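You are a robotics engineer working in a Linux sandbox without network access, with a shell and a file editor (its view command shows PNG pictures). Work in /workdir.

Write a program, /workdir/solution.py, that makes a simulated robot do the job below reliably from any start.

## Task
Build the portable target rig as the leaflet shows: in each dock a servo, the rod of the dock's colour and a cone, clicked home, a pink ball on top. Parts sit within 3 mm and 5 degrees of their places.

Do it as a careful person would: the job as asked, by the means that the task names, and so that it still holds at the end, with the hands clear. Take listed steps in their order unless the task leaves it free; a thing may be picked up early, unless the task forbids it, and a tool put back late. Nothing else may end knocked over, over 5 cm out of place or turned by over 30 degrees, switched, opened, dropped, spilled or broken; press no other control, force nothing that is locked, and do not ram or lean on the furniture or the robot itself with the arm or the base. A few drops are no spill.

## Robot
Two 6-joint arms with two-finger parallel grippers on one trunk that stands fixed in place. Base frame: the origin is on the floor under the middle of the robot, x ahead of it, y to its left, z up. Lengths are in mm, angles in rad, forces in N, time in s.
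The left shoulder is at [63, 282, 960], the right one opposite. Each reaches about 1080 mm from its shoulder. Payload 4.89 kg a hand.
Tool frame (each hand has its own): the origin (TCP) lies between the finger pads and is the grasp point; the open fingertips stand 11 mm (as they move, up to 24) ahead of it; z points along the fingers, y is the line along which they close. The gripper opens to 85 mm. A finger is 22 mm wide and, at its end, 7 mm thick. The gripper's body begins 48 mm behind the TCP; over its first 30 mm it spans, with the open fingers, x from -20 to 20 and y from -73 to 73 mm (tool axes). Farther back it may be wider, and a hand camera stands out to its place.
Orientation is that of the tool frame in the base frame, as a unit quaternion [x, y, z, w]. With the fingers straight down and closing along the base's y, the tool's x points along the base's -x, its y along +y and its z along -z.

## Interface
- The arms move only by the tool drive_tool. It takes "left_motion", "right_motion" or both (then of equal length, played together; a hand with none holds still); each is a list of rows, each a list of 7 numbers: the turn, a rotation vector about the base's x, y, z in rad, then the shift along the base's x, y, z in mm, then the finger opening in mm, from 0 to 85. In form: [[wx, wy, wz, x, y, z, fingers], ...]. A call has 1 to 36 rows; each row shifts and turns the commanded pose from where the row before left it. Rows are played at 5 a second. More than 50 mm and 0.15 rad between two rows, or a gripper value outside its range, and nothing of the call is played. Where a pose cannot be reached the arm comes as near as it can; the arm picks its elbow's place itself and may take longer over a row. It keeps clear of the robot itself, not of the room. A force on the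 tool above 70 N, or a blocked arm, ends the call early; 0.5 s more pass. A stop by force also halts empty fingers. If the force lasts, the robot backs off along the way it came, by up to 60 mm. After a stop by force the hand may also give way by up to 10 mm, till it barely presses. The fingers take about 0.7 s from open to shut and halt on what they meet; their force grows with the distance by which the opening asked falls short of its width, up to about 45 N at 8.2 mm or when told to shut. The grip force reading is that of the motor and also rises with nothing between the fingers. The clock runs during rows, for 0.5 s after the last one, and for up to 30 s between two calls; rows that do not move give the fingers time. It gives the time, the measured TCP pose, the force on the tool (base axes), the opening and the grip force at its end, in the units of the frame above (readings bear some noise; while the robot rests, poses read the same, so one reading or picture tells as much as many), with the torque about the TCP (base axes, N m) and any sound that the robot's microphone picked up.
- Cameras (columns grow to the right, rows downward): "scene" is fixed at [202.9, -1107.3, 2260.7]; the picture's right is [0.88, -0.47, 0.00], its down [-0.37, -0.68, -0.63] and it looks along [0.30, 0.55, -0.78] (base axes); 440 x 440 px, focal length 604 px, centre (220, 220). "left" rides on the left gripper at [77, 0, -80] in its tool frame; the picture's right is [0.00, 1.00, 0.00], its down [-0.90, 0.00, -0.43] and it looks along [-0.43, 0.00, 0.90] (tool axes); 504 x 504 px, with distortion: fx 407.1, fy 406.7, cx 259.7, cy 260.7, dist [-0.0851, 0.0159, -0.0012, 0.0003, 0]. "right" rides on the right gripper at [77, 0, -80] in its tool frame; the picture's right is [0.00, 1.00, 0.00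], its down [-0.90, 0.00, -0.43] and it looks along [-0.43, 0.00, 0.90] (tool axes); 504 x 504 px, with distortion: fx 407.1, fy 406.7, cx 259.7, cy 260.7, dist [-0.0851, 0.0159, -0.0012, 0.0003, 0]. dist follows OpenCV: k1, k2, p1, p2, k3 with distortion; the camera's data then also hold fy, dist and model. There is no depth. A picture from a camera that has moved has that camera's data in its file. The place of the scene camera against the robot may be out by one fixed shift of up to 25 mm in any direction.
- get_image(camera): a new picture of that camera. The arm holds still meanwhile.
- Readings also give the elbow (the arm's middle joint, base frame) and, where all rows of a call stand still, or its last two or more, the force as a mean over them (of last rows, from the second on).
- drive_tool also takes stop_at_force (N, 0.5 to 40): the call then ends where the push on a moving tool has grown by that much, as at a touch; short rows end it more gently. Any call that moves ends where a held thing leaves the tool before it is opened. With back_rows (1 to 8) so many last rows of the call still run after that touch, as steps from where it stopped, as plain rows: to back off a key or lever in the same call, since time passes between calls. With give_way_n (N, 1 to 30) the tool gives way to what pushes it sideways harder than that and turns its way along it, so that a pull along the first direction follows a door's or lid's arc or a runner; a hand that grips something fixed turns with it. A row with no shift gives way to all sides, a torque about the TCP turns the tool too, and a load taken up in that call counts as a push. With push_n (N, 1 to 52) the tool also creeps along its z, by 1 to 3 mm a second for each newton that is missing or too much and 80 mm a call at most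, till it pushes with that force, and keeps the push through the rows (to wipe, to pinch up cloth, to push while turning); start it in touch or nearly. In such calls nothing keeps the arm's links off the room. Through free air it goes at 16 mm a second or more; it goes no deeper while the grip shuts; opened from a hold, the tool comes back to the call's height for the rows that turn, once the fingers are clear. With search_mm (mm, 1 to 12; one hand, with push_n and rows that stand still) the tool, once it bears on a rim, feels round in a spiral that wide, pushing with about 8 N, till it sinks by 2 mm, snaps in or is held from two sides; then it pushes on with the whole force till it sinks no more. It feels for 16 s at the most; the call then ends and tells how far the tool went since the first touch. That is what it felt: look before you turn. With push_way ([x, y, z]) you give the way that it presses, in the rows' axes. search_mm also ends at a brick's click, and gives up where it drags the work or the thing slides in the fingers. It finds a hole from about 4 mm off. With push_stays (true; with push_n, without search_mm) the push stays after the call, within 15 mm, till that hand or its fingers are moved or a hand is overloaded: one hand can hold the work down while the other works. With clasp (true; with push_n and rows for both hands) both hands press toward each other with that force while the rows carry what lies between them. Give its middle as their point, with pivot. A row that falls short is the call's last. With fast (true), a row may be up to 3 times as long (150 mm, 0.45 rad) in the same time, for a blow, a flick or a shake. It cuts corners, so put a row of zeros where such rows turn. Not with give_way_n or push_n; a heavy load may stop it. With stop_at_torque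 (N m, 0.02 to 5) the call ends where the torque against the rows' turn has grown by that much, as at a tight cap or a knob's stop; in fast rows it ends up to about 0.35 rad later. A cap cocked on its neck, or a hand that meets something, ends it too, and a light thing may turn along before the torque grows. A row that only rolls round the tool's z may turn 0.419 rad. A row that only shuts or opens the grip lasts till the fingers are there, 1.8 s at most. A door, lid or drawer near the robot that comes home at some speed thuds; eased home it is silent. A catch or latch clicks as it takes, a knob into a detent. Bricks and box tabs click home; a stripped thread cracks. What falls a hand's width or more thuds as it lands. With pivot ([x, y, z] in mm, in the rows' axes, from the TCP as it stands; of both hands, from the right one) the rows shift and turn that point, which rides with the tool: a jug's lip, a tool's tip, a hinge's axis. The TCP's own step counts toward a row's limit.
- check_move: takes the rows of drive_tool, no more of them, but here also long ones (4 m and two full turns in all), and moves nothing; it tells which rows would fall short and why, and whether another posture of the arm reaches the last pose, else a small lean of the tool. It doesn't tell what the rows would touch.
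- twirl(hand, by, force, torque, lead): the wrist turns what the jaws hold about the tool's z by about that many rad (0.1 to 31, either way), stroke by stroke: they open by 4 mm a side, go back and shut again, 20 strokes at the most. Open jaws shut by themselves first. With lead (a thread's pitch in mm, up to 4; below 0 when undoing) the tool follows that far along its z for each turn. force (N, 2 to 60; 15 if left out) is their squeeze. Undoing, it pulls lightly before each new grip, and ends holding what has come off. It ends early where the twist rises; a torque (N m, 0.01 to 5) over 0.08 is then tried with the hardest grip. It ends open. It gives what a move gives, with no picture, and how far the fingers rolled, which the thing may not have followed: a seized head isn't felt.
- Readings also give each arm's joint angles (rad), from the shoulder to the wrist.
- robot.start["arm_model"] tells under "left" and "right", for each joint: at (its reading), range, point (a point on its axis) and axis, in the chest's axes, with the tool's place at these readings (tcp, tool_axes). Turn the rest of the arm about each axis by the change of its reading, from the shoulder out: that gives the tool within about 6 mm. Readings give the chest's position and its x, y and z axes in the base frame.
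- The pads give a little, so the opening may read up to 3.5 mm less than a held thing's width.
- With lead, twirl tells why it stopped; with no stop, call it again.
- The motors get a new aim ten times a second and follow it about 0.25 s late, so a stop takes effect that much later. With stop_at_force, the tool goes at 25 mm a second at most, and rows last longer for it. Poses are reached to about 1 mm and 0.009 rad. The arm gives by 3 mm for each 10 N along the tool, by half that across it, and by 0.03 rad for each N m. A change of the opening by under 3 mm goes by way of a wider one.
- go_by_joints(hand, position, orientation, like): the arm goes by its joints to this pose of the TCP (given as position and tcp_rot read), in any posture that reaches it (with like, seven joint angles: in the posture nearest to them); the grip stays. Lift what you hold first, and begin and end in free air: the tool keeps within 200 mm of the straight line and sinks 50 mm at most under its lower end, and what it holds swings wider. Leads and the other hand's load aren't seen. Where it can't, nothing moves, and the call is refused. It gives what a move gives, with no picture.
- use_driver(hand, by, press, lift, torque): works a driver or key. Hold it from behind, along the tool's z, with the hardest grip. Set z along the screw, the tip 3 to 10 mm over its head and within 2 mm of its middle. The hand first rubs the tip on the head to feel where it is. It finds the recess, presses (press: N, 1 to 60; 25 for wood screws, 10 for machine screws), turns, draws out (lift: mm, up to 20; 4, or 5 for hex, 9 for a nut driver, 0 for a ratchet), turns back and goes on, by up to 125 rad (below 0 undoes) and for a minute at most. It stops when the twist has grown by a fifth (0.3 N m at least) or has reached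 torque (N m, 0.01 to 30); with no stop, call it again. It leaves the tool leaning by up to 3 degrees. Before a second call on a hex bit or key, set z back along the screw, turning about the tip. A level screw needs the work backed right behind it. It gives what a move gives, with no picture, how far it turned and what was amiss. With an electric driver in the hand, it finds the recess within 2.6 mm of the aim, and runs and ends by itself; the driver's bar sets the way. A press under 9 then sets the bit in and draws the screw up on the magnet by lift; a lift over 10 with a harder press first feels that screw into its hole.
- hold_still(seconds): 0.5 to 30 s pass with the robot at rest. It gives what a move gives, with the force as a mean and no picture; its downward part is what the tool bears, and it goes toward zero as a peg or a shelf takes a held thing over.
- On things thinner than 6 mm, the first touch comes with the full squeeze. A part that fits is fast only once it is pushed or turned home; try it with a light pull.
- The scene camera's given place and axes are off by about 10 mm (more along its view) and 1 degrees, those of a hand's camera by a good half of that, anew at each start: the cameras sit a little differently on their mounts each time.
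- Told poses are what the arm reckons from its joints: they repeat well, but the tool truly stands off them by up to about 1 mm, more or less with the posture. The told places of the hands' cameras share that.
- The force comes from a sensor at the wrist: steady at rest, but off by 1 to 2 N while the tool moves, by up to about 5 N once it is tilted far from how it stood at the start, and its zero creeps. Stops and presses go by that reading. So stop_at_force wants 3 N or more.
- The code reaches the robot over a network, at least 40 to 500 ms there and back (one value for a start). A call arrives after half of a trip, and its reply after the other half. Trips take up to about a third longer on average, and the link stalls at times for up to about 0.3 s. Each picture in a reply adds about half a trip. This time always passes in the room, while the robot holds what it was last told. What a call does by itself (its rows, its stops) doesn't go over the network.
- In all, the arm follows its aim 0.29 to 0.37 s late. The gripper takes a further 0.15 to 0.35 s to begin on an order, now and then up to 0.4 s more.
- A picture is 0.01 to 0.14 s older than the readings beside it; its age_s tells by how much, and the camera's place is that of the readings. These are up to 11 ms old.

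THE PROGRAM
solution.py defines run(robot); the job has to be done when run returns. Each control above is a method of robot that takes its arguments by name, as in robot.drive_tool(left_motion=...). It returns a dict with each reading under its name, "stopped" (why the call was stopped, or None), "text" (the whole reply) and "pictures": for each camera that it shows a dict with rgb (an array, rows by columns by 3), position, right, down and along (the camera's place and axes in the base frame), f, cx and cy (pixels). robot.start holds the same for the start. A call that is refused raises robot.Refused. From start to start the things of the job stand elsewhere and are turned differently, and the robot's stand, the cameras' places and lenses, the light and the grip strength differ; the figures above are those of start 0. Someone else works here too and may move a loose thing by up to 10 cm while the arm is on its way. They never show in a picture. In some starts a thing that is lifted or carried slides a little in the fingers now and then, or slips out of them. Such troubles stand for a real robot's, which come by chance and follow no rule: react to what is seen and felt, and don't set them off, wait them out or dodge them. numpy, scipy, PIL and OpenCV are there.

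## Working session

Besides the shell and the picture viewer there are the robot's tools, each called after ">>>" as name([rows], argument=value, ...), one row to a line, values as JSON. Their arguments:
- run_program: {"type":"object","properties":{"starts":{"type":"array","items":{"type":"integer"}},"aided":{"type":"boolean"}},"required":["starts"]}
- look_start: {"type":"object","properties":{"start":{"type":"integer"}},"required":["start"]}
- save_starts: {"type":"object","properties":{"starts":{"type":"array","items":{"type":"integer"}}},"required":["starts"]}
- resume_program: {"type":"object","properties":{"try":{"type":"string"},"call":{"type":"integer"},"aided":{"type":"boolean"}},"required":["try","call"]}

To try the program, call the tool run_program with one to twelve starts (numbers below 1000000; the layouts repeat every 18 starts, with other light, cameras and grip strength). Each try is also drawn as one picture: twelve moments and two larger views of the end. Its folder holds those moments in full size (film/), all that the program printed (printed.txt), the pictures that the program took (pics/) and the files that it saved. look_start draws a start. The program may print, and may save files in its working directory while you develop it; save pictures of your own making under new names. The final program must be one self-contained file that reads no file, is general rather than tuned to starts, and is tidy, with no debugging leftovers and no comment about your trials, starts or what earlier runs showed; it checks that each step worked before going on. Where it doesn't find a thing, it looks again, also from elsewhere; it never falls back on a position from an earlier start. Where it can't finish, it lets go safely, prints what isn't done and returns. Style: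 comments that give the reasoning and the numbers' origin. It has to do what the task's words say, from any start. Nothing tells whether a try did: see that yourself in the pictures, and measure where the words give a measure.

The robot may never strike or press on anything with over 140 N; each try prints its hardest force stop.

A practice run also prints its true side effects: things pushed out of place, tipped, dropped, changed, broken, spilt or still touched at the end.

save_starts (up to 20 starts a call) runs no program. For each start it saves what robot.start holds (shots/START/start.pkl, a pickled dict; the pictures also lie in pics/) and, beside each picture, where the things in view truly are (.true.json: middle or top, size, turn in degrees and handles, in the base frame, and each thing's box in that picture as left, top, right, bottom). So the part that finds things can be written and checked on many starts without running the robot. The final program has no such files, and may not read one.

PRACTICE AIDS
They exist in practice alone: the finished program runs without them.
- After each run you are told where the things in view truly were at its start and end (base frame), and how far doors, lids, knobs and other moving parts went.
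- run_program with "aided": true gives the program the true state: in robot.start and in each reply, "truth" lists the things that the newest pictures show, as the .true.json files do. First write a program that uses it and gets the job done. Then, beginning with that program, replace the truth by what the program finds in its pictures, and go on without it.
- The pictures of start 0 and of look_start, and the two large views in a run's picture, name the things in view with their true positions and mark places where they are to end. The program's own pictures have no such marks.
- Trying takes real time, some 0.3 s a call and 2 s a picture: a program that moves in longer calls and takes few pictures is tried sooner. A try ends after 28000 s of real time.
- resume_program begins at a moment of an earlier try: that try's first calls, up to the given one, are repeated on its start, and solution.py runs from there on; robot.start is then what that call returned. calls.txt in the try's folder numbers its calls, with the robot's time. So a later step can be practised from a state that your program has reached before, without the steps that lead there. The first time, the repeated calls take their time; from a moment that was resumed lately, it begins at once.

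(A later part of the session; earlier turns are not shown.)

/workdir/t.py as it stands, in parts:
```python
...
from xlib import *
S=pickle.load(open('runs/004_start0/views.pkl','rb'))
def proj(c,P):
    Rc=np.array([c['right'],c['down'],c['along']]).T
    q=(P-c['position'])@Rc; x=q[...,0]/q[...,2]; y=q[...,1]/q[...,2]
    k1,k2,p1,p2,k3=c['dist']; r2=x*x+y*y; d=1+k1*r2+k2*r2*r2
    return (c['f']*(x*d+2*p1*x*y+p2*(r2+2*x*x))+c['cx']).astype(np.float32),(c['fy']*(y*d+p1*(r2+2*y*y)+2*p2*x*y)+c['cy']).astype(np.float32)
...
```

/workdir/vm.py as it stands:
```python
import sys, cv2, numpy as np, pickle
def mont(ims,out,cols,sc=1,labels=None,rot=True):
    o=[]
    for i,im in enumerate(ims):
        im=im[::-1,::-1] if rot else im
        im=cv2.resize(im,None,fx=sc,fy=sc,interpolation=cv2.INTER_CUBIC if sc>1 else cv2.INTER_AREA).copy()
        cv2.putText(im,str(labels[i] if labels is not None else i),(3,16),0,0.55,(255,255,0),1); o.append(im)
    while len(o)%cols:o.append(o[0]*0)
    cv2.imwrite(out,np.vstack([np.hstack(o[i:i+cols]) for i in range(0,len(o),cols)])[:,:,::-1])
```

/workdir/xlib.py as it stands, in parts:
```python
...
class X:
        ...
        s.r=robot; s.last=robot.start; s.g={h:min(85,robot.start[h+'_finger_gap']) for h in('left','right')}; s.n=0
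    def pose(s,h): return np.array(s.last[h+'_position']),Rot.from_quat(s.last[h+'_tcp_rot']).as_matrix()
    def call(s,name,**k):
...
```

View /workdir/v/a.png

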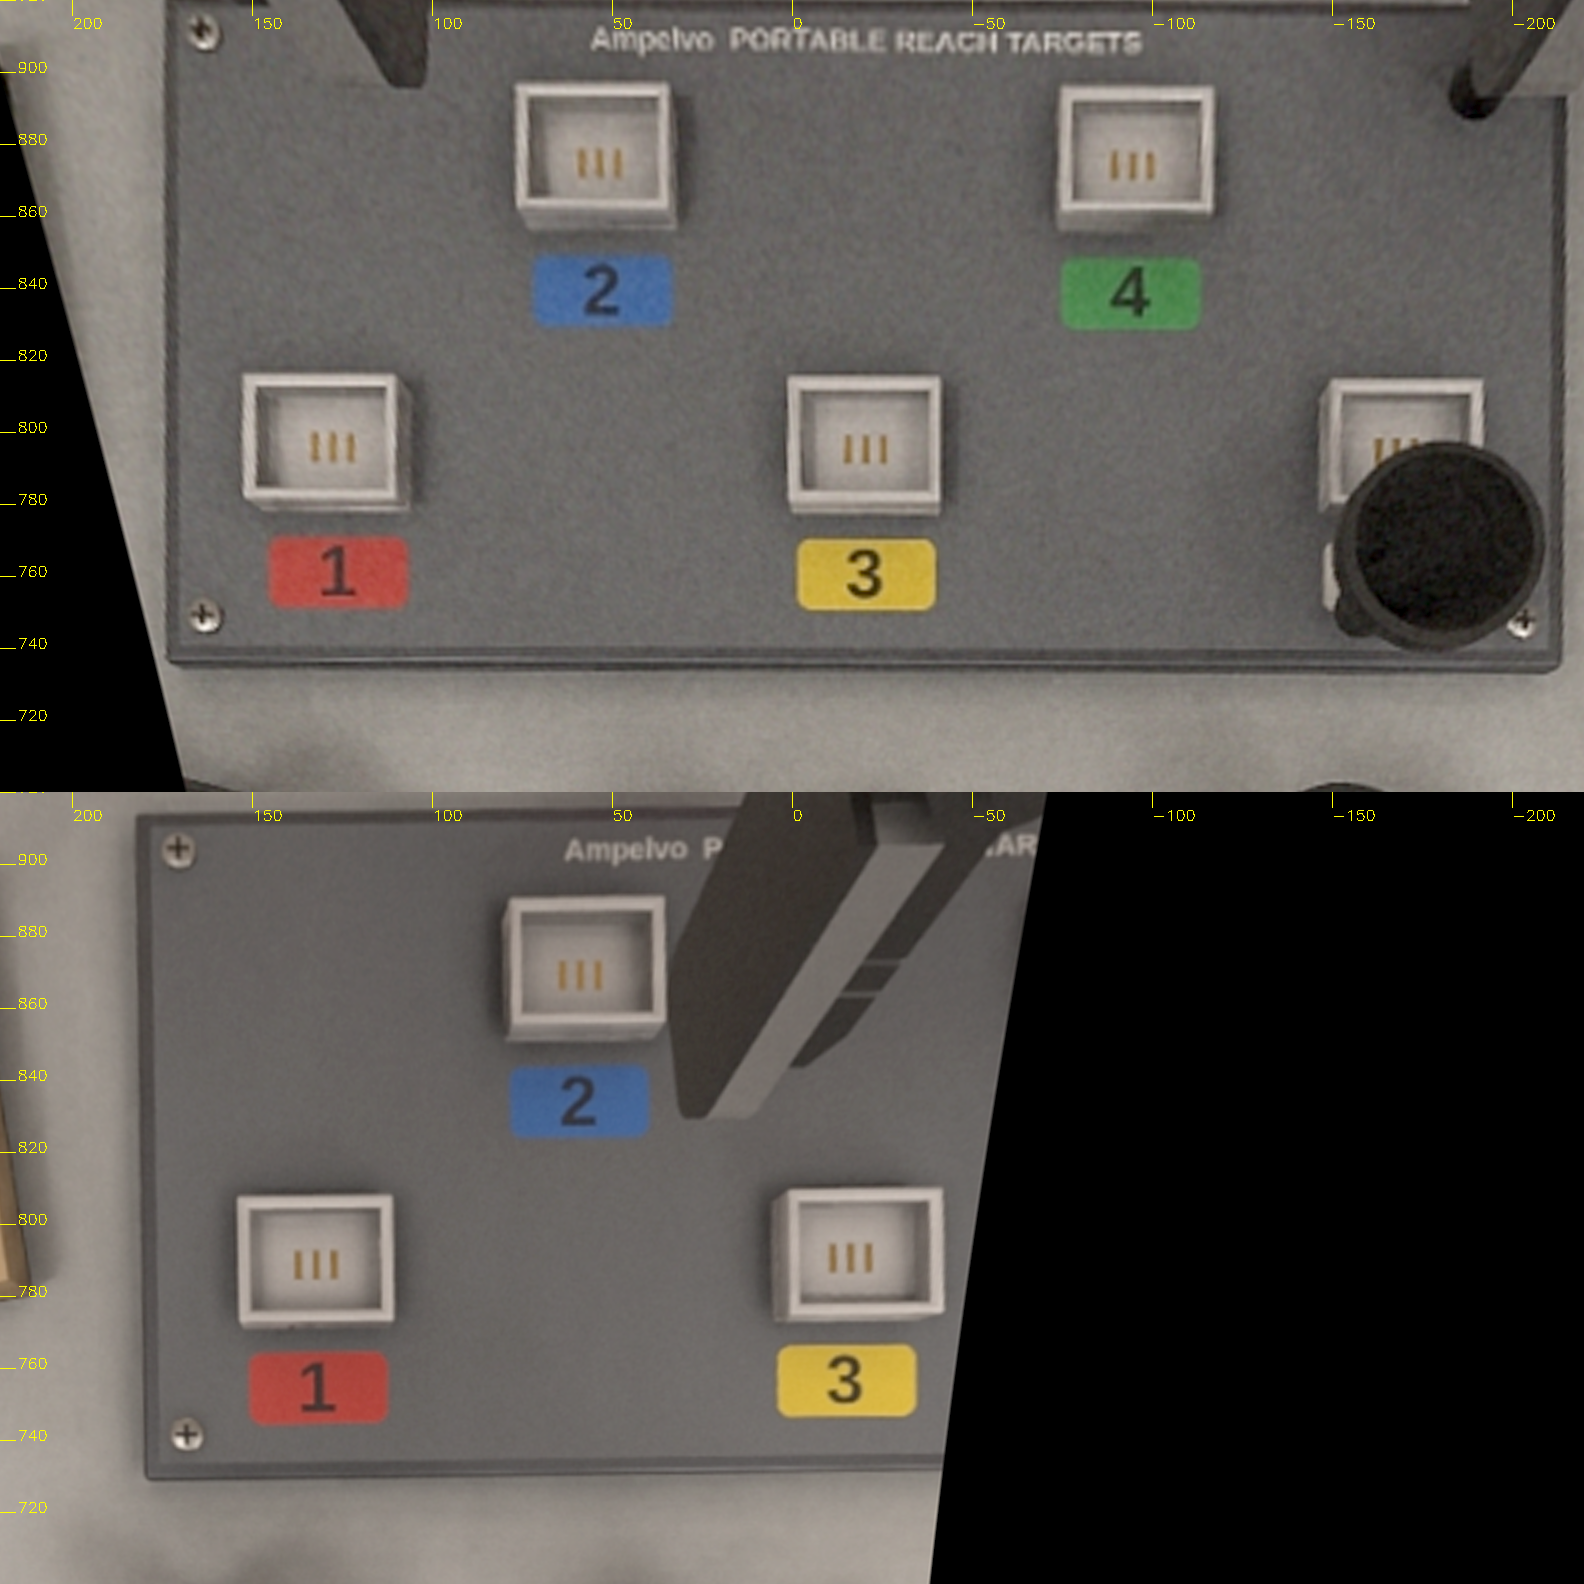

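View /workdir/v/b.png

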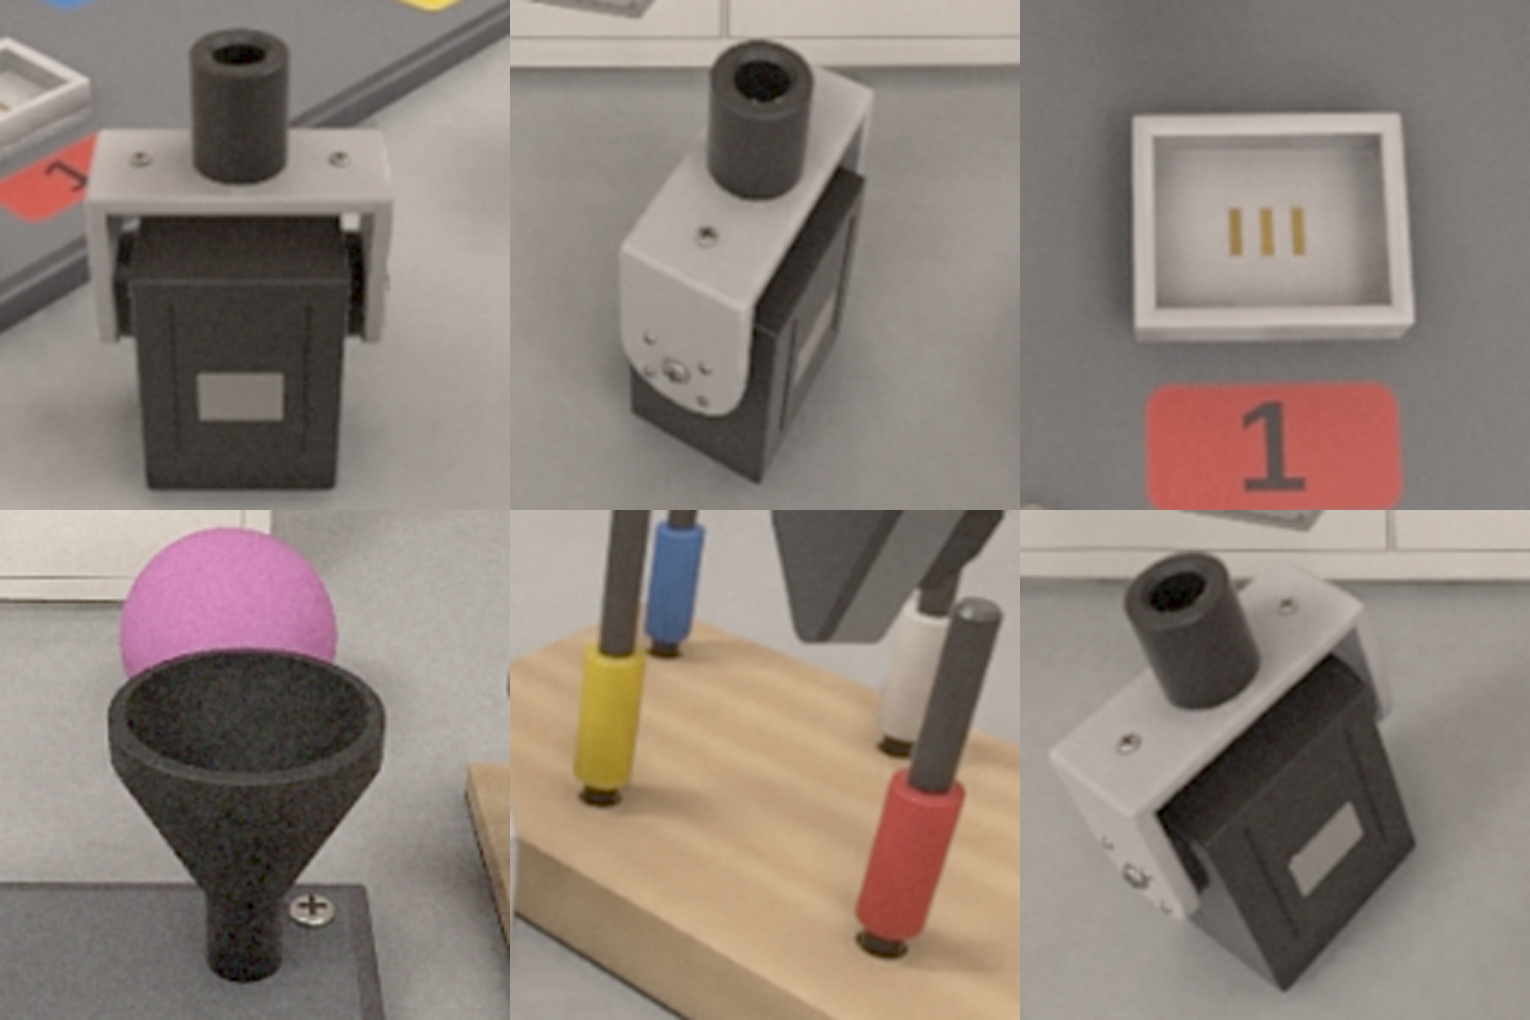

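```bash
mkdir -p /workdir/src && cd /workdir && cat > src/10_geometry.py <<'E'
import itertools
from collections import namedtuple

import cv2
import numpy as np
from scipy.spatial import ConvexHull
from scipy.spatial.transform import Rotation

# ---------------------------------------------------------------------------
# Poses: 4 x 4 matrices, lengths in mm
# ---------------------------------------------------------------------------
EX, EY, EZ = np.eye(3)
rad, norm = np.radians, np.linalg.norm


def unit(v):
    return v / np.maximum(norm(v, axis=-1, keepdims=True), 1e-12)


def turn(rotvec):
    return Rotation.from_rotvec(rotvec).as_matrix()


def rotvec(R):
    return Rotation.from_matrix(R).as_rotvec()


def pose(p=(0, 0, 0), R=None):
    T = np.eye(4)
    T[:3, 3] = p
    if R is not None:
        T[:3, :3] = R
    return T


def upright(p, yaw=0.0):
    return pose(p, turn(yaw * EZ))


def inverse(T):
    return pose(-T[:3, :3].T @ T[:3, 3], T[:3, :3].T)


def apply(T, points):
    return np.asarray(points, float) @ T[:3, :3].T + T[:3, 3]


def shifted(T, by):
    return pose(T[:3, 3] + by, T[:3, :3])


def twisted(T, twist):
    """T turned by twist[:3] about its own origin and shifted by twist[3:], both in its own axes."""
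    return T @ pose(twist[3:], turn(twist[:3]))


def twist_between(A, B):
    D = inverse(A) @ B
    return np.r_[rotvec(D[:3, :3]), D[:3, 3]]


def angle_between(a, b):
    return np.arctan2(norm(np.cross(a, b)), a @ b)


def swing(a, b):
    """The shortest turn that takes direction a to direction b."""
    return turn(unit(np.cross(a, b)) * angle_between(a, b))


def heading(v):
    return np.arctan2(v[1], v[0])


def wrap(angle):
    return (angle + np.pi) % (2 * np.pi) - np.pi


# ---------------------------------------------------------------------------
# Shapes: every thing is a list of convex solids, each with a look
# ---------------------------------------------------------------------------
# Colours as the hand cameras show them, as multiples of the grey table top.
LOOKS = {
    "table": (1.0, 1.0, 1.0), "black": (0.17, 0.17, 0.17), "finger": (0.27, 0.27, 0.27),
    "plate": (0.52, 0.53, 0.56), "wall": (0.88, 0.88, 0.88), "white": (1.2, 1.2, 1.2),
    "wood": (1.15, 0.88, 0.56), "pink": (1.25, 0.47, 1.05), "red": (1.1, 0.28, 0.26),
    "blue": (0.24, 0.5, 1.05), "yellow": (1.35, 1.15, 0.22), "green": (0.26, 0.75, 0.32),
    "bracket": (1.1, 1.1, 1.12),
}


class Polytope:
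    """The convex hull of some points, with its face planes and its edges."""

    def __init__(self, points, look):
        hull = ConvexHull(points)
        self.look, self.corners = look, hull.points[hull.vertices]
        self.middle = (self.corners.min(0) + self.corners.max(0)) / 2
        self.inside = self.corners.mean(0)
        self.radius = norm(self.corners - self.middle, axis=1).max()
        self.planes = hull.equations[np.unique(hull.equations.round(4) + 0.0, axis=0, return_index=True)[1]]
        edges = [(*np.delete(simplex, k), f, g)
                 for f, simplex in enumerate(hull.simplices) for k, g in enumerate(hull.neighbors[f])
                 if f < g and hull.equations[f, :3] @ hull.equations[g, :3] < 0.99999]
        a, b, f, g = np.array(edges).T
        self.edge_from, self.edge_to = hull.points[a], hull.points[b]
        self.edge_faces = hull.equations[f], hull.equations[g]

    def rim(self, eye):
        """Start and end points of the edges that outline the solid for an eye."""
        facing = [face[:, :3] @ eye + face[:, 3] > 0 for face in self.edge_faces]
        on_rim = facing[0] != facing[1]
        return self.edge_from[on_rim], self.edge_to[on_rim]

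    def hit(self, eye, rays):
        """How far each ray goes until it enters the solid (inf where it misses)."""
        outside = self.planes[:, :3] @ eye + self.planes[:, 3]
        rate = rays @ self.planes[:, :3].T
        t = -outside / np.where(np.abs(rate) < 1e-12, 1e-12, rate)
        enter = np.where(rate < 0, t, -np.inf).max(1)
        leave = np.where(rate >= 0, t, np.inf).min(1)
        return np.where((enter < leave) & (enter > 0), enter, np.inf)


class Sphere:
    def __init__(self, radius, look):
        self.look, self.radius = look, radius
        self.middle = self.inside = np.zeros(3)

    def rim(self, eye):
        d = max(norm(eye), self.radius + 1)
        a = np.linspace(0, 2 * np.pi, 73)
        circle = np.c_[np.cos(a), np.sin(a), 0 * a] @ swing(EZ, unit(eye + 1e-6)).T
        points = eye * (self.radius / d) ** 2 + circle * self.radius * np.sqrt(1 - (self.radius / d) ** 2)
        return points[:-1], points[1:]

    def hit(self, eye, rays):
        along = -rays @ eye
        square = along ** 2 - eye @ eye + self.radius ** 2
        return np.where((square > 0) & (along > 0), along - np.sqrt(np.abs(square)), np.inf)


def box(xs, ys, zs, look):
    return Polytope(list(itertools.product(xs, ys, zs)), look)


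def lathe(profile, look, sides=32):
    """A round solid about z from (radius, height) pairs; the polygon has the circle's mean radius."""
    a = (np.arange(sides) + 0.5) * 2 * np.pi / sides
    grow = 3 / (1 + 2 * np.cos(np.pi / sides))
    return Polytope([(r * grow * np.cos(t), r * grow * np.sin(t), z) for r, z in profile for t in a], look)


def both(v):
    return -v, v


Body = namedtuple("Body", "solids T")
E
cat > src/30_vision.py <<'E'


# ---------------------------------------------------------------------------
# Pictures, and fitting shapes to the edges in them
# ---------------------------------------------------------------------------
class View:
    """One picture of a hand camera. mounts[hand] corrects the camera's told place."""

    def __init__(self, picture, hand, gap, mounts):
        self.hand, self.gap, self.mounts = hand, gap, mounts
        self.rgb = np.asarray(picture["rgb"], np.float32)
        self.smooth = cv2.GaussianBlur(self.rgb, (0, 0), 0.7)
        self.size = self.rgb.shape[1::-1]
        self.focal = np.array([picture["f"], picture.get("fy", picture["f"])], float)
        self.centre = np.array([picture["cx"], picture["cy"]], float)
        self.dist = np.array(picture.get("dist", np.zeros(5)), float)
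        axes = np.array([picture[k] for k in ("right", "down", "along")], float).T
        self.told = pose(picture["position"], Rotation.from_matrix(axes).as_matrix())
        self.nudge = np.eye(4)

    @property
    def T(self):
        return self.told @ self.nudge @ self.mounts[self.hand]

    @property
    def tool(self):
        return self.told @ self.nudge @ inverse(CAMERA_IN_TOOL)

    def fingers(self):
        return [Body(solids, self.tool @ T) for solids, T in finger_bodies(self.gap)]

    def pixels(self, q):
        """Pixels of points given in the camera's frame; points far outside the lens's field stay outside."""
        xy = q[..., :2] / np.maximum(q[..., 2:], 1e-3)
        x, y = xy[..., 0], xy[..., 1]
        r2 = np.minimum(x * x + y * y, 1.5)
        k1, k2, p1, p2, k3 = self.dist
        radial = 1 + r2 * (k1 + r2 * (k2 + r2 * k3))
        xc, yc = np.clip(x, -1, 1), np.clip(y, -1, 1)
        bent = np.stack([x * radial + 2 * p1 * xc * yc + p2 * (r2 + 2 * xc * xc),
                         y * radial + p1 * (r2 + 2 * yc * yc) + 2 * p2 * xc * yc], -1)
        return bent * self.focal + self.centre

    def project(self, points):
        return self.pixels(apply(inverse(self.T), points))

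    def rays(self, uv):
        """Unit directions in the base frame through pixels."""
        K = np.array([[self.focal[0], 0, self.centre[0]], [0, self.focal[1], self.centre[1]], [0, 0, 1]])
        xy = cv2.undistortPoints(np.asarray(uv, float).reshape(-1, 1, 2), K, self.dist).reshape(-1, 2)
        return unit(np.c_[xy, np.ones(len(xy))]) @ self.T[:3, :3].T

    def on_plane(self, uv, z):
        eye, rays = self.T[:3, 3], self.rays(uv)
        return eye + rays * ((z - eye[2]) / np.minimum(rays[:, 2], -0.05))[:, None]

    def within(self, uv, border=0):
        return ((uv >= border) & (uv <= np.array(self.size) - 1 - border)).all(-1)

    def sample(self, image, uv):
        grid = uv.reshape(len(uv), -1, 2).astype(np.float32)
        out = cv2.remap(image, grid, None, cv2.INTER_LINEAR, borderMode=cv2.BORDER_REPLICATE)
        return out.reshape(uv.shape[:-1] + image.shape[2:])


def cast(eye, rays, bodies):
    """For each ray the distance to the first solid, that solid's colour and the index of its body."""
    depth, owner = np.full(len(rays), np.inf), np.full(len(rays), -1)
    colour = np.tile(LOOKS["table"], (len(rays), 1))
    for index, body in enumerate(bodies):
        own_eye, own_rays = (eye - body.T[:3, 3]) @ body.T[:3, :3], rays @ body.T[:3, :3]
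        for solid in body.solids:
            to = solid.middle - own_eye
            near = np.flatnonzero(to @ to - np.maximum(own_rays @ to, 0) ** 2 < solid.radius ** 2)
            if len(near):
                t = solid.hit(own_eye, own_rays[near])
                first = t < depth[near]
                depth[near[first]], owner[near[first]] = t[first], index
                colour[near[first]] = LOOKS[solid.look]
    return depth, colour, owner


Outline = namedtuple("Outline", "points normals weights contrast solid")


def outline(view, body, others, spacing=3.0):
    """Points of a body (own frame) where the picture should show an edge, with the colour step there."""
    to_camera = inverse(view.T) @ body.T
    eye = inverse(to_camera)[:3, 3]
    parts = []
    for index, solid in enumerate(body.solids):
        a, b = solid.rim(eye)
        ahead = np.minimum(apply(to_camera, a)[:, 2], apply(to_camera, b)[:, 2]) > 20
        a, b = a[ahead], b[ahead]
        length = norm(view.pixels(apply(to_camera, b)) - view.pixels(apply(to_camera, a)), axis=1)
        count = np.clip(np.ceil(length / spacing), 1, 60).astype(int)
        edge = np.repeat(np.arange(len(a)), count)
        share = (np.arange(len(edge)) - np.repeat(np.cumsum(count) - count, count) + 0.5) / count[edge]
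        points = a[edge] + (b - a)[edge] * share[:, None]
        parts.append((points, unit(b - a)[edge], np.minimum(length / count / spacing, 2)[edge],
                      np.tile(solid.inside, (len(edge), 1)), np.tile(LOOKS[solid.look], (len(edge), 1)),
                      np.full(len(edge), index)))
    points, tangent, weights, inside, colour, index = (np.concatenate(c) for c in zip(*parts))
    uv = view.pixels(apply(to_camera, points))
    along = unit(view.pixels(apply(to_camera, points + 0.1 * tangent)) - uv)
    normals = along[:, ::-1] * (1, -1)
    inward = view.pixels(apply(to_camera, points + 0.01 * (inside - points))) - uv
    normals *= -np.sign((normals * inward).sum(1))[:, None]
    seen = np.flatnonzero(view.within(uv, 4) & (weights > 0.05))
    if not len(seen):
        return Outline(points[:0], normals[:0], weights[:0], colour[:0], index[:0])
    # Two rays on each side of an edge tell whether it is hidden and what lies behind it.
    probes = uv[seen] + np.array([-2.0, -0.4, 0.4, 2.5])[:, None, None] * normals[seen]
    depth, shown, owner = cast(view.T[:3, 3], view.rays(probes), [body] + list(others))
    depth, shown, owner = depth.reshape(4, -1), shown.reshape(4, -1, 3), owner.reshape(4, -1)
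    distance = norm(points[seen] - eye, axis=1)
    contrast = colour[seen] - shown[2]
    good = ((owner[:2] == 0).all(0) & (norm(shown[1] - colour[seen], axis=1) < 0.01)
            & ((depth[2:] > distance - 4) | (owner[2:] == 0)).all(0)
            & (norm(contrast, axis=1) > 0.45) & (norm(shown[3] - colour[seen], axis=1) > 0.3))
    seen = seen[good]
    return Outline(points[seen], normals[seen], weights[seen], unit(contrast[good]), index[seen])


def find_edges(view, uv, normals, contrast, reach):
    """Along each normal: the offset (px) of the best edge with the expected colour step, and its strength."""
    steps = np.arange(-reach - 2, reach + 2.01, 0.5)
    profile = view.sample(view.smooth, uv[:, None] + steps[:, None] * normals[:, None])
    # Ratios choose the edge, so that black on the dark plate counts as much as the plate on the table.
    ratio = (np.log(profile + 12) * contrast[:, None]).sum(2)
    drop = (ratio[:, :-4] - ratio[:, 4:])[:, 2:-2]
    best = (drop * (1 - 0.5 * (steps[4:-4] / reach) ** 2)).argmax(1)
    rows = np.arange(len(uv))
    # Differences place it: their peak lies on the edge, whatever the blur.
    level = (profile * contrast[:, None]).sum(2)
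    slope = level[:, :-2] - level[:, 2:]
    window = best[:, None] + np.arange(1, 6)
    peak = window[rows, slope[rows[:, None], window].argmax(1)]
    left, mid, right = (slope[rows, peak + k] for k in (-1, 0, 1))
    fine = np.clip(0.5 * (right - left) / np.maximum(2 * mid - left - right, 1e-6), -1, 1)
    return steps[peak + 1] + 0.5 * fine, drop[rows, best]


def edge_terms(view, body, line, reach):
    """Edge offsets, their weights, their derivatives by a twist of the body, and the share found in place."""
    to_camera = inverse(view.T) @ body.T
    uv = view.pixels(apply(to_camera, line.points))
    offset, strength = find_edges(view, uv, line.normals, line.contrast, reach)
    by_shift = np.stack([((view.pixels(apply(to_camera, line.points + 0.01 * e)) - uv) * line.normals).sum(1)
                         for e in np.eye(3)], 1) / 0.01
    jacobian = np.c_[np.cross(line.points, by_shift), by_shift]
    sure = np.clip((strength - 0.06) / 0.12, 0, 1)
    weights = line.weights * sure / (1 + (offset / (0.15 * reach + 0.1)) ** 2)
    return offset, weights, jacobian, line.weights @ (sure * (np.abs(offset) < 1.3))


def carry(T):
    """The matrix that turns a small twist of a frame into the twist of a frame that lies at T in it."""
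    R, (x, y, z) = T[:3, :3], T[:3, 3]
    return np.block([[R.T, np.zeros((3, 3))], [-R.T @ np.array([[0, -z, y], [z, 0, -x], [-y, x, 0]]), R.T]])


# A told camera place is off by about 0.4 mm and 1.5 mrad, differently in each posture.
POSE_NOISE = np.r_[[0.0015] * 3, [0.4] * 3]
# Edge samples 3 px apart share their errors, so each counts as if it were 1 px off.
EDGE_NOISE = 1.0
Fit = namedtuple("Fit", "T quality length sigma")


def fit(solids, start, spread, views, others=(), reaches=(8, 5, 3, 3, 2), pose_noise=POSE_NOISE):
    """Fit a body's pose to the edges in some views. spread: how far each twist component may be from start."""
    T, prior = start, np.diag(1 / np.square(spread))
    H, found, length = prior, 0.0, 0.0
    for round_, reach in enumerate(reaches):
        if round_ % 2 == 0:
            lines = [outline(v, Body(solids, T), list(others) + v.fingers()) for v in views]
        H, g, found, length = prior.copy(), prior @ twist_between(T, start), 0.0, 0.0
        for view, line in zip(views, lines):
            if len(line.points) < 4:
                continue
            offset, weights, J, hits = edge_terms(view, Body(solids, T), line, reach)
            A, b = (J.T * weights) @ J / EDGE_NOISE ** 2, (J.T * weights) @ offset / EDGE_NOISE ** 2
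            # However many edges a view has, it cannot place the body better than its own pose is known.
            C = carry(inverse(view.T) @ T) * pose_noise
            damp = np.linalg.inv(np.eye(6) + A @ C @ C.T)
            H, g = H + damp @ A, g + damp @ b
            found, length = found + hits, length + line.weights.sum()
        T = twisted(T, np.linalg.solve(H, g))
    return Fit(T, found / max(length, 1), length, np.sqrt(np.abs(np.diag(np.linalg.inv(H)))))
E
cat > mod0.py <<'E'
# parametric models for offline measuring
exec(open('src/10_geometry.py').read())
CAMERA_IN_TOOL=pose((76.7,0,-79.7),Rotation.from_matrix(np.array([[0,1,0],[-0.9025,0,-0.4307],[-0.4307,0,0.9025]]).T).as_matrix())
def plate_model(d):
    S=[box(both(d['L']),both(d['W']),(0,d['H']),'plate')]
    for (x,y),c in zip(((d['x1'],2*d['p']),(d['x2'],d['p']),(d['x1'],0),(d['x2'],-d['p']),(d['x1'],-2*d['p'])),('red','blue','yellow','green','white')):
        a,b,k=d['la'],d['lb'],d['lk']
        S.append(Polytope([(x-d['lo']+sx*u,y+sy*v,z) for sx in(-1,1) for sy in(-1,1) for u,v in((a,b-k),(a-.3*k,b-.3*k),(a-k,b)) for z in(d['H'],d['H']+.1)],c))
        ox,oy,ix,iy,t=d['ox'],d['oy'],d['ix'],d['iy'],d['top']
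        S.append(box((x-ox,x+ox),(y-oy,y+oy),(d['H'],t-.1),'wall'))
        for s in(-1,1):
            S.append(box((x+s*ix,x+s*ox),(y-oy,y+oy),(t-.1,t),'white')); S.append(box((x-ix,x+ix),(y+s*iy,y+s*oy),(t-.1,t),'white'))
    return S
PLATE0=dict(L=90,W=195,H=10,x1=-35,x2=45,p=75,la=10,lb=19.5,lk=4,lo=35,ox=17,oy=21,ix=13.5,iy=17.5,top=20)
def finger_tip(g):
    # four-bar linkage: the pad swings on an arc
    return 11+ (np.sqrt(57.15**2-(g/2-5.2)**2)-np.sqrt(57.15**2-37.3**2))
PAD=[box((-12,12),(0,14),(-39,0),'finger'),Polytope([(x,y,z) for x in(-20,20) for y,z in((2,-36),(30,-36),(32,-80),(-5,-80))],'finger')]
def finger_bodies(g):
    return [(PAD,upright((0,s*g/2,finger_tip(g)),0 if s>0 else np.pi)) for s in(1,-1)]
exec(open('src/30_vision.py').read())
def draw(view,bodies,others=(),k=2,crop=None,gamma=0.65):
    im=cv2.resize((255*(view.rgb/255)**gamma).astype(np.uint8),None,fx=k,fy=k,interpolation=cv2.INTER_CUBIC)
    for b in bodies:
        l=outline(view,b,list(others)+view.fingers())
        if not len(l.points): continue
        uv=view.project(apply(b.T,l.points))
        off,st=find_edges(view,uv,l.normals,l.contrast,3)
        for p,o,s in zip(uv,off,st):
            q=np.round((p+.5)*k-.5).astype(int); im[max(q[1],0):q[1]+1+(k>2),max(q[0],0):q[0]+1+(k>2)]=(0,255,0) if abs(o)<1.3 and s>.1 else (255,0,0)
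    if crop is not None:
        c,w=crop; c=np.round(view.project(c)*k).astype(int); im=cv2.copyMakeBorder(im,w,w,w,w,cv2.BORDER_CONSTANT); c=np.clip(c,0,504*k-1); im=im[c[1]:c[1]+2*w,c[0]:c[0]+2*w]
    return im
def dim_jac(view,make,d,keys,T,line,eps=0.2):
    from scipy.spatial import cKDTree
    uv=view.project(apply(T,line.points)); J=[]
    eye=apply(inverse(T),view.T[:3,3])
    for k in keys:
        S=make(k); col=np.zeros(len(uv))
        for i in np.unique(line.solid):
            m=line.solid==i; a,b=S[i].rim(eye); P=line.points[m]
            t=np.clip(((P[:,None]-a)*(b-a)).sum(2)/((b-a)**2).sum(1),0,1); Q=a+t[...,None]*(b-a)
            U=view.project(apply(T,Q)); j=norm(U-uv[m][:,None],axis=2).argmin(1)
            col[m]=((U[np.arange(len(j)),j]-uv[m])*line.normals[m]).sum(1)/eps
        J.append(col)
    return np.array(J).T
E
cat > ba0.py <<'E'
from mod0 import *
import pickle,sys
from vm import mont
np.set_printoptions(precision=2,suppress=True,linewidth=160)
S=[s for s in pickle.load(open('runs/004_start0/views.pkl','rb')) if s['tag']=='plate']
mounts={'left':np.eye(4),'right':np.eye(4)}
V=[View(s['pic'],s['hand'],85,mounts) for s in S]
if len(sys.argv)>1:
    for v,s in zip(V,S):
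        h=s['hand'];v.told=pose(s['read'][h+'_position'],Rotation.from_quat(s['read'][h+'_tcp_rot']).as_matrix())@CAMERA_IN_TOOL
d=dict(PLATE0); keys=[k for k in d if k not in('H','x1')]
T=upright((825,-19,740),0)
n=len(V); N=12+6+len(keys)+6*n+2
fs={'left':1.,'right':1.}
for it,reach in enumerate((16,12,8,5,4,3,2,2,2,2)):
    M=plate_model(d); pert={k:plate_model({**d,k:d[k]+.2}) for k in keys} if it>3 else None
    H=np.zeros((N,N)); g=np.zeros(N); res=[]
    def prior(i,sig,cur):
        sig=np.atleast_1d(sig); j=i+np.arange(len(sig)); H[j,j]+=1/sig**2; g[j]-=cur/sig**2
    for k,h in enumerate(mounts): prior(6*k,np.r_[[.01]*3,[5]*3],twist_between(np.eye(4),mounts[h])); prior(N-2+k,.01 if it>3 else 1e-6,fs[h]-1)
    prior(12,np.r_[1e-5,1e-5,1,100,100,.01],0*np.zeros(6)); prior(18,np.ones(len(keys))*2,0)
    for i,v in enumerate(V):
        o=18+len(keys)+6*i; prior(o,POSE_NOISE,twist_between(np.eye(4),v.nudge))
        b=Body(M if it>2 else [m for m in M if m.look in('red','blue','yellow','green','plate')],T); l=outline(v,b,v.fingers())
        off,w,J,hits=edge_terms(v,b,l,reach)
        A=np.zeros((len(off),N)); k=list(mounts).index(v.hand)
        A[:,12:18]=J; A[:,6*k:6*k+6]=-J@carry(inverse(v.T)@T); A[:,o:o+6]=-J@carry(inverse(v.told@v.nudge)@T)
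        A[:,N-2+k]=((v.project(apply(T,l.points))-v.centre)*l.normals).sum(1)
        if pert: A[:,18:18+len(keys)]=dim_jac(v,lambda k:pert[k],d,keys,T,l)
        H+=(A.T*w)@A; g+=(A.T*w)@off; res.append((hits/l.weights.sum(),np.sqrt(w@off**2/w.sum())))
    x=np.linalg.solve(H,g)
    for k,h in enumerate(mounts): mounts[h]=twisted(mounts[h],x[6*k:6*k+6]); fs[h]+=x[N-2+k]
    T=twisted(T,x[12:18])
    for j,k in enumerate(keys): d[k]+=x[18+j]
    for i,v in enumerate(V):
        o=18+len(keys)+6*i; v.nudge=twisted(v.nudge,x[o:o+6]); v.focal=np.array([407.1,406.7])*fs[v.hand]
    print(it,np.mean(res,0))
sig=np.sqrt(np.diag(np.linalg.inv(H)))
print({k:round(float(v),2) for k,v in d.items()}); print(T[:3,3],np.degrees(heading(T[:3,0])),fs,sig[-2:]*100)
for k,h in enumerate(mounts): t=twist_between(np.eye(4),mounts[h]); print(h,np.degrees(t[:3]),t[3:],'+-',np.degrees(sig[6*k:6*k+3]),sig[6*k+3:6*k+6])
nd=np.array([twist_between(np.eye(4),v.nudge) for v in V])*[1e3,1e3,1e3,1,1,1]; print('nudge rms',np.sqrt((nd**2).mean(0)))
if len(sys.argv)==1:
    pickle.dump((mounts,T,[v.nudge for v in V],fs),open('cal0.pkl','wb'))
    mont([draw(V[i],[Body(M,T)]) for i in(1,11)],'v/a.png',2,0.8)
E
time python3 ba0.py; python3 ba0.py tcp | tail -5
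```

```text
0 [0.27 2.5 ]
1 [0.51 1.54]
2 [0.55 1.2 ]
3 [0.43 1.12]
4 [0.45 0.99]
5 [0.64 0.63]
6 [0.76 0.42]
7 [0.83 0.37]
8 [0.89 0.31]
9 [0.92 0.28]
{'L': 94.5, 'W': 200.0, 'H': 10.0, 'x1': -35.0, 'x2': 45.4, 'p': 75.32, 'la': 10.06, 'lb': 19.7, 'lk': 3.57, 'lo': 34.17, 'ox': 17.0, 'oy': 21.0, 'ix': 14.05, 'iy': 18.02, 'top': 20.26}
[825.57 -19.55 740.  ] 0.0019919987448854815 {'left': np.float64(0.9928876717050676), 'right': np.float64(0.992357926849816)} [0.14 0.15]
left [ 0.23 -0.24  0.71] [-0.65  3.42 -3.62] +- [0.04 0.04 0.05] [0.21 0.19 0.53]
right [ 0.48 -0.08 -0.25] [ 1.19  0.24 -8.93] +- [0.04 0.04 0.05] [0.2  0.19 0.55]
nudge rms [0.62 0.79 0.37 0.23 0.22 0.21]
{'L': 94.59, 'W': 200.24, 'H': 10.0, 'x1': -35.0, 'x2': 45.48, 'p': 75.41, 'la': 10.07, 'lb': 19.72, 'lk': 3.55, 'lo': 34.22, 'ox': 17.02, 'oy': 21.03, 'ix': 14.06, 'iy': 18.04, 'top': 20.27}
[825.14 -20.   740.01] -0.012580142904338835 {'left': np.float64(0.9927168464031085), 'right': np.float64(0.9917581838484277)} [0.14 0.14]
left [ 0.25 -0.23  0.74] [-0.72  3.39 -3.9 ] +- [0.04 0.04 0.05] [0.2  0.19 0.52]
right [ 0.5  -0.06 -0.25] [ 1.37  0.16 -9.54] +- [0.04 0.04 0.05] [0.2  0.19 0.53]
nudge rms [0.76 0.69 0.93 0.17 0.18 0.23]
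real	0m7.950s
user	0m14.691s
sys	0m0.239s
```

```bash
cd /workdir && export OMP_NUM_THREADS=1 OPENBLAS_NUM_THREADS=1 && sed -i 's/(16,12,8,5,4,3,2,2,2,2)/(16,12,8,8,8,6,6,5,4,4,3,3,3,3,2,2,2,2)/' ba0.py && sed -i "s/^PLATE0=.*/PLATE0=dict(L=94.5,W=199,H=10,x1=-35,x2=45,p=75,la=10,lb=19.6,lk=3.6,lo=34,ox=17,oy=21,ix=14,iy=18,top=20)/" mod0.py && time python3 ba0.py | tail -7; python3 ba0.py tcp | tail -6
```

```text
16 [0.94 0.25]
17 [0.94 0.25]
{'L': 94.53, 'W': 200.03, 'H': 10.0, 'x1': -35.0, 'x2': 45.41, 'p': 75.27, 'la': 10.06, 'lb': 19.68, 'lk': 3.47, 'lo': 34.17, 'ox': 16.99, 'oy': 21.0, 'ix': 14.02, 'iy': 18.02, 'top': 20.29}
[825.56 -19.51 740.01] 0.01761397094192108 {'left': np.float64(0.9942125801957431), 'right': np.float64(0.9947630956632262)} [0.13 0.13]
left [ 0.23 -0.24  0.7 ] [-0.64  3.42 -4.12] +- [0.04 0.04 0.05] [0.2  0.19 0.51]
right [ 0.47 -0.08 -0.26] [ 1.26  0.16 -9.94] +- [0.04 0.04 0.05] [0.2  0.19 0.5 ]
nudge rms [0.6  0.73 0.35 0.23 0.24 0.18]
17 [0.94 0.25]
{'L': 94.63, 'W': 200.28, 'H': 10.0, 'x1': -35.0, 'x2': 45.49, 'p': 75.37, 'la': 10.07, 'lb': 19.71, 'lk': 3.48, 'lo': 34.22, 'ox': 17.02, 'oy': 21.03, 'ix': 14.04, 'iy': 18.04, 'top': 20.29}
[825.14 -19.98 740.01] 0.00019179821870502658 {'left': np.float64(0.9937981433551121), 'right': np.float64(0.9940340335759613)} [0.13 0.13]
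left [ 0.25 -0.23  0.73] [-0.71  3.39 -4.33] +- [0.04 0.04 0.05] [0.2  0.19 0.51]
right [ 0.5  -0.07 -0.25] [  1.43   0.11 -10.46] +- [0.04 0.04 0.05] [0.2  0.19 0.5 ]
nudge rms [0.73 0.67 0.87 0.18 0.19 0.2 ]
real	0m13.859s
user	0m13.721s
sys	0m0.144s
```

View /workdir/v/a.png

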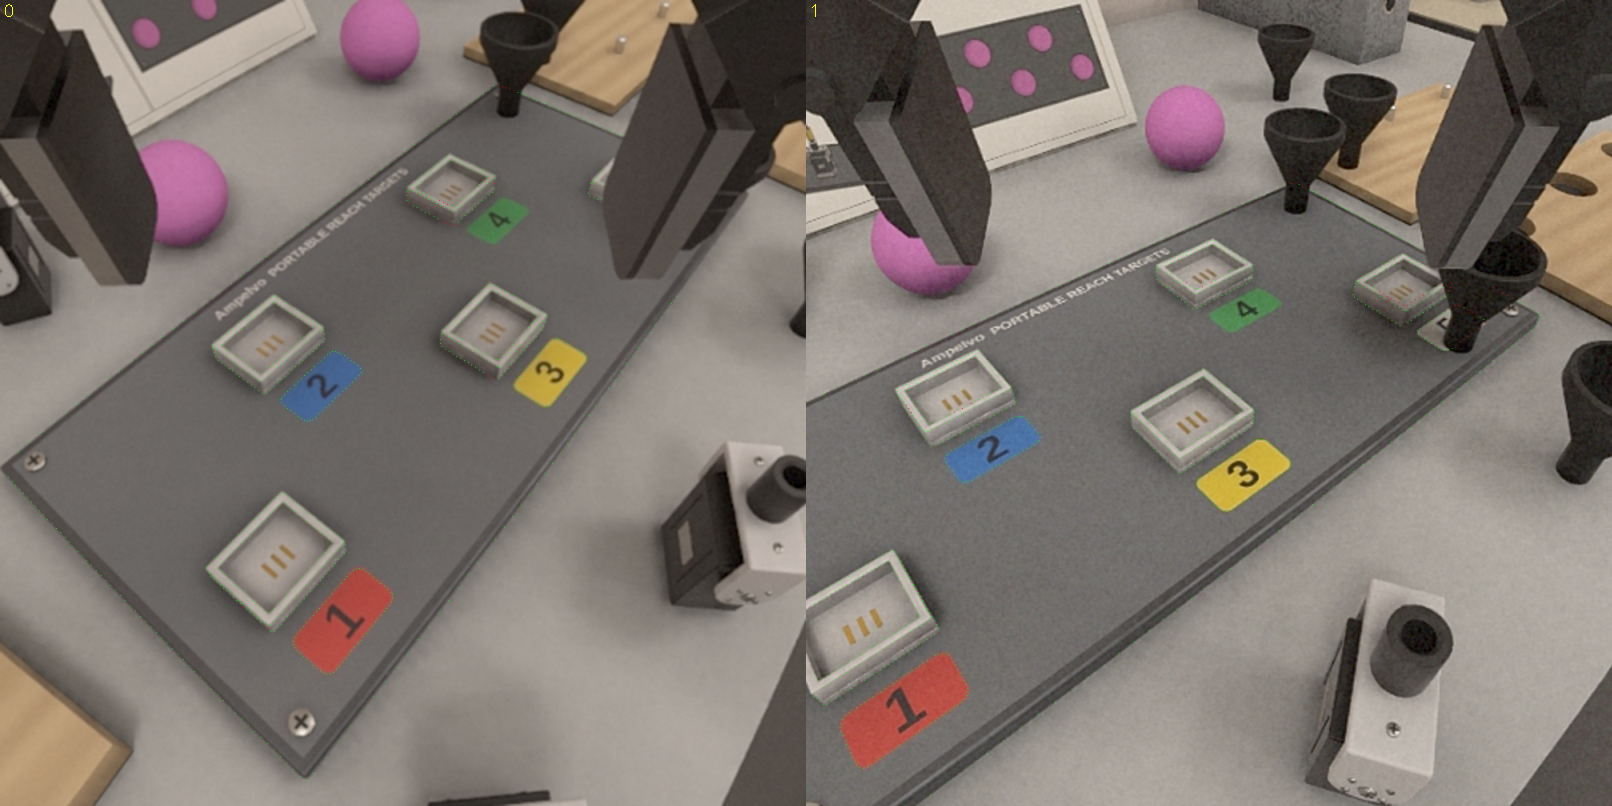

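```bash
cd /workdir && export OMP_NUM_THREADS=1 OPENBLAS_NUM_THREADS=1 && sed -i "s/keys=\[k for k in d if k not in('H','x1')\]/keys=[k for k in d if k not in('H','x1','p','x2')]/" ba0.py && python3 ba0.py | tail -6 && cat >> mod0.py <<'E'
def finger_tip(g): return 11+np.sqrt(57.5**2-(g/2-5.6)**2)-44
def load_png(run,name,mounts,gap=85,fs=1):
    import json
    p=json.load(open(f'{run}/pics/{name}.json')); p['rgb']=cv2.imread(f'{run}/pics/{name}.png')[:,:,::-1]
    v=View(p,name.split('_')[1],gap,mounts); v.focal*=fs; return v
def servo_model(d):
    a,b,h=d['bx'],d['by'],d['bz']; X,Y,t,top=d['X'],d['Y'],d['t'],d['top']
    S=[box(both(a),both(b),(0,h),'black'),lathe([(d['sr'],top),(d['sr'],d['H']-.5),(d['sr']-.5,d['H'])],'black'),
       box(both(X),both(Y),(top-d['tt'],top),'bracket')]
    an=np.linspace(0,np.pi,9)
    for s in(-1,1):
        S.append(Polytope([(s*x,y,z) for x in(X-t,X) for y,z in [(-Y,top-d['tt']),(Y,top-d['tt'])]+list(zip(Y*np.cos(an),d['az']-Y*np.sin(an)))],'bracket'))
    an=np.arange(16)*np.pi/8
    S.append(Polytope([(x,d['hr']*np.cos(q),d['az']+d['hr']*np.sin(q)) for x in both(X-t) for q in an],'black'))
    return S
SERVO0=dict(bx=17.5,by=13.5,bz=50,X=23.5,Y=11,t=2.5,top=64,tt=3,sr=8,H=84,az=39,hr=10)
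def cone_model(d):
    return [lathe([(d['sr'],0),(d['sr'],d['z1'])],'black'),lathe([(d['sr'],d['z1']),(d['R'],d['z2']),(d['R'],d['H'])],'black')]
CONE0=dict(sr=7.5,z1=20,R=23.5,z2=52,H=58)
def rod_model(d,L=90,c='red'):
    r,R=d['r'],d['R']
    return [lathe([(r,0),(r,d['z1'])],'black',16),lathe([(R-.5,d['z1']),(R,d['z1']+.5),(R,d['z2']-.5),(R-.5,d['z2'])],c,16),lathe([(r,d['z2']),(r,L+d['dl']-.8),(r-.8,L+d['dl'])],'black',16)]
ROD0=dict(r=4.5,R=6.5,z1=24,z2=54,dl=0)
def measure(items,d,keys,views,others,iters=(6,5,4,3,3,2,2,2),spread=(1e-5,1e-5,1,10,10,.01),solidmask=None):
    # items: list of [make(d), T]; views get a free nudge each
    K=len(keys); n=len(items); N=K+6*n+6*len(views)
    for reach in iters:
        H=np.zeros((N,N)); g=np.zeros(N); H[range(K),range(K)]+=1/4; q=[]
        for i,v in enumerate(views):
            o=K+6*n+6*i+np.arange(6); H[o,o]+=1/POSE_NOISE**2; g[o]-=twist_between(np.eye(4),v.nudge)/POSE_NOISE**2
        for j,it in enumerate(items):
            M=it[0](d); pert={k:it[0]({**d,k:d[k]+.2}) for k in keys}; T=it[1]
            o=K+6*j+np.arange(6); H[o,o]+=1/np.square(spread)
            for i,v in enumerate(views):
                b=Body(M,T); l=outline(v,b,others+v.fingers())
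                if len(l.points)<20: continue
                off,w,J,hits=edge_terms(v,b,l,reach); A=np.zeros((len(off),N))
                A[:,o]=J; A[:,K+6*n+6*i:K+6*n+6*i+6]=-J@carry(inverse(v.told@v.nudge)@T); A[:,:K]=dim_jac(v,lambda k:pert[k],d,keys,T,l)
                H+=(A.T*w)@A; g+=(A.T*w)@off; q.append((hits,l.weights.sum(),w@off**2,w.sum()))
        x=np.linalg.solve(H,g)
        for j,k in enumerate(keys): d[k]+=x[j]
        for j,it in enumerate(items): it[1]=twisted(it[1],x[K+6*j:K+6*j+6])
        for i,v in enumerate(views): v.nudge=twisted(v.nudge,x[K+6*n+6*i:K+6*n+6*i+6])
    q=np.sum(q,0); sig=np.sqrt(np.diag(np.linalg.inv(H)))
    print('quality',round(q[0]/q[1],2),'rms',round(np.sqrt(q[2]/q[3]),2),{k:'%.2f(%.2f)'%(d[k],sig[j]) for j,k in enumerate(keys)})
    for it in items: print('  ',it[1][:3,3].round(2),np.degrees(heading(it[1][:3,0])).round(2))
E
cat > me.py <<'E'
from mod0 import *
import pickle
from vm import mont
mounts,TP,nud,fs=pickle.load(open('cal0.pkl','rb'))
S=pickle.load(open('runs/004_start0/views.pkl','rb'))
V=[View(s['pic'],s['hand'],85,mounts) for s in S if s['tag']=='plate']
for v,n in zip(V,nud): v.nudge=n; v.focal*=fs[v.hand]
W=[load_png('runs/003_start0',n,mounts,fs=fs[n.split('_')[1]]) for n in('011_left','013_left','024_left','029_left','034_left','039_left','045_right','050_right','000_left','000_right')]
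V+=W
plate=[Body(plate_model(PLATE0)[:1],TP)]
ds=dict(SERVO0); it=[[servo_model,upright((x,y,740),rad(a))] for x,y,a in((657,21,-57),(673,158,-136),(712,320,147))]
measure(it,ds,list(ds),V,plate)
ims=[draw(v,[Body(servo_model(ds),it[k][1])],plate,3,(it[k][1][:3,3]+[0,0,42],260)) for v,k in((W[3],1),(W[2],1),(V[11],0))]
dc=dict(CONE0); it=[[cone_model,upright((x,y,750))] for x,y in((893,-193),(912,-268))]
measure(it,dc,list(dc),V,plate)
ims+=[draw(v,[Body(cone_model(dc),it[k][1])],plate,3,(it[k][1][:3,3]+[0,0,30],260)) for v,k in((W[7],0),)]
rack=[Body([box(both(60),both(100),(0,22),'wood')],upright((830,315,740),rad(8)))]
dr=dict(ROD0); it=[[lambda d,L=L,c=c:rod_model(d,L,c),upright((x,y,742))] for x,y,L,c in((801,276,90,'red'),(855,390,170,'blue'),(791,345,110,'yellow'),(875,252,150,'green'))]
measure(it,dr,list(dr),V,rack)
ims+=[draw(v,[Body(i[0](dr),i[1]) for i in it],rack,k,(it[0][1][:3,3]+o,260)) for v,k,o in((W[4],3,[0,20,60]),(W[5],2,[20,30,70]))]
mont(ims,'v/a.png',3)
E
python3 me.py
```

```text
17 [0.94 0.25]
{'L': 94.21, 'W': 199.29, 'H': 10.0, 'x1': -35.0, 'x2': 45.0, 'p': 75.0, 'la': 10.02, 'lb': 19.61, 'lk': 3.46, 'lo': 33.95, 'ox': 16.89, 'oy': 20.92, 'ix': 13.97, 'iy': 17.95, 'top': 20.38}
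[825.62 -19.44 740.01] 0.02756031860071489 {'left': np.float64(0.9944044447307532), 'right': np.float64(0.9952664363019539)} [0.13 0.13]
left [ 0.22 -0.22  0.7 ] [-0.77  3.42 -3.02] +- [0.04 0.04 0.05] [0.2  0.19 0.42]
right [ 0.46 -0.09 -0.28] [ 1.36  0.2  -8.91] +- [0.04 0.04 0.05] [0.2  0.19 0.41]
nudge rms [0.61 0.63 0.25 0.17 0.2  0.19]
quality 0.96 rms 0.23 {'bx': '17.20(0.04)', 'by': '13.30(0.03)', 'bz': '49.27(0.26)', 'X': '23.92(0.10)', 'Y': '10.50(0.03)', 't': '2.99(0.12)', 'top': '63.30(0.13)', 'tt': '2.99(0.13)', 'sr': '7.65(0.02)', 'H': '83.26(0.11)', 'az': '38.03(0.16)', 'hr': '9.39(0.13)'}
   [657.88  21.56 740.01] -57.21
   [673.39 158.57 740.  ] -136.38
   [712.5  320.41 740.  ] 146.87
quality 0.94 rms 0.18 {'sr': '7.49(0.07)', 'z1': '17.47(0.24)', 'R': '24.32(0.05)', 'z2': '49.78(0.23)', 'H': '57.40(0.15)'}
   [ 893.29 -191.89  750.  ] 0.88
   [ 912.6  -267.28  750.  ] -1.16
quality 0.97 rms 0.19 {'r': '3.74(0.03)', 'R': '6.24(0.05)', 'z1': '26.28(0.39)', 'z2': '56.48(0.35)', 'dl': '-0.05(0.30)'}
   [801.41 276.42 742.  ] -3.33
   [855.75 390.28 742.  ] 0.12
   [791.4 345.5 742. ] -2.14
   [875.69 251.85 742.  ] 1.14
```

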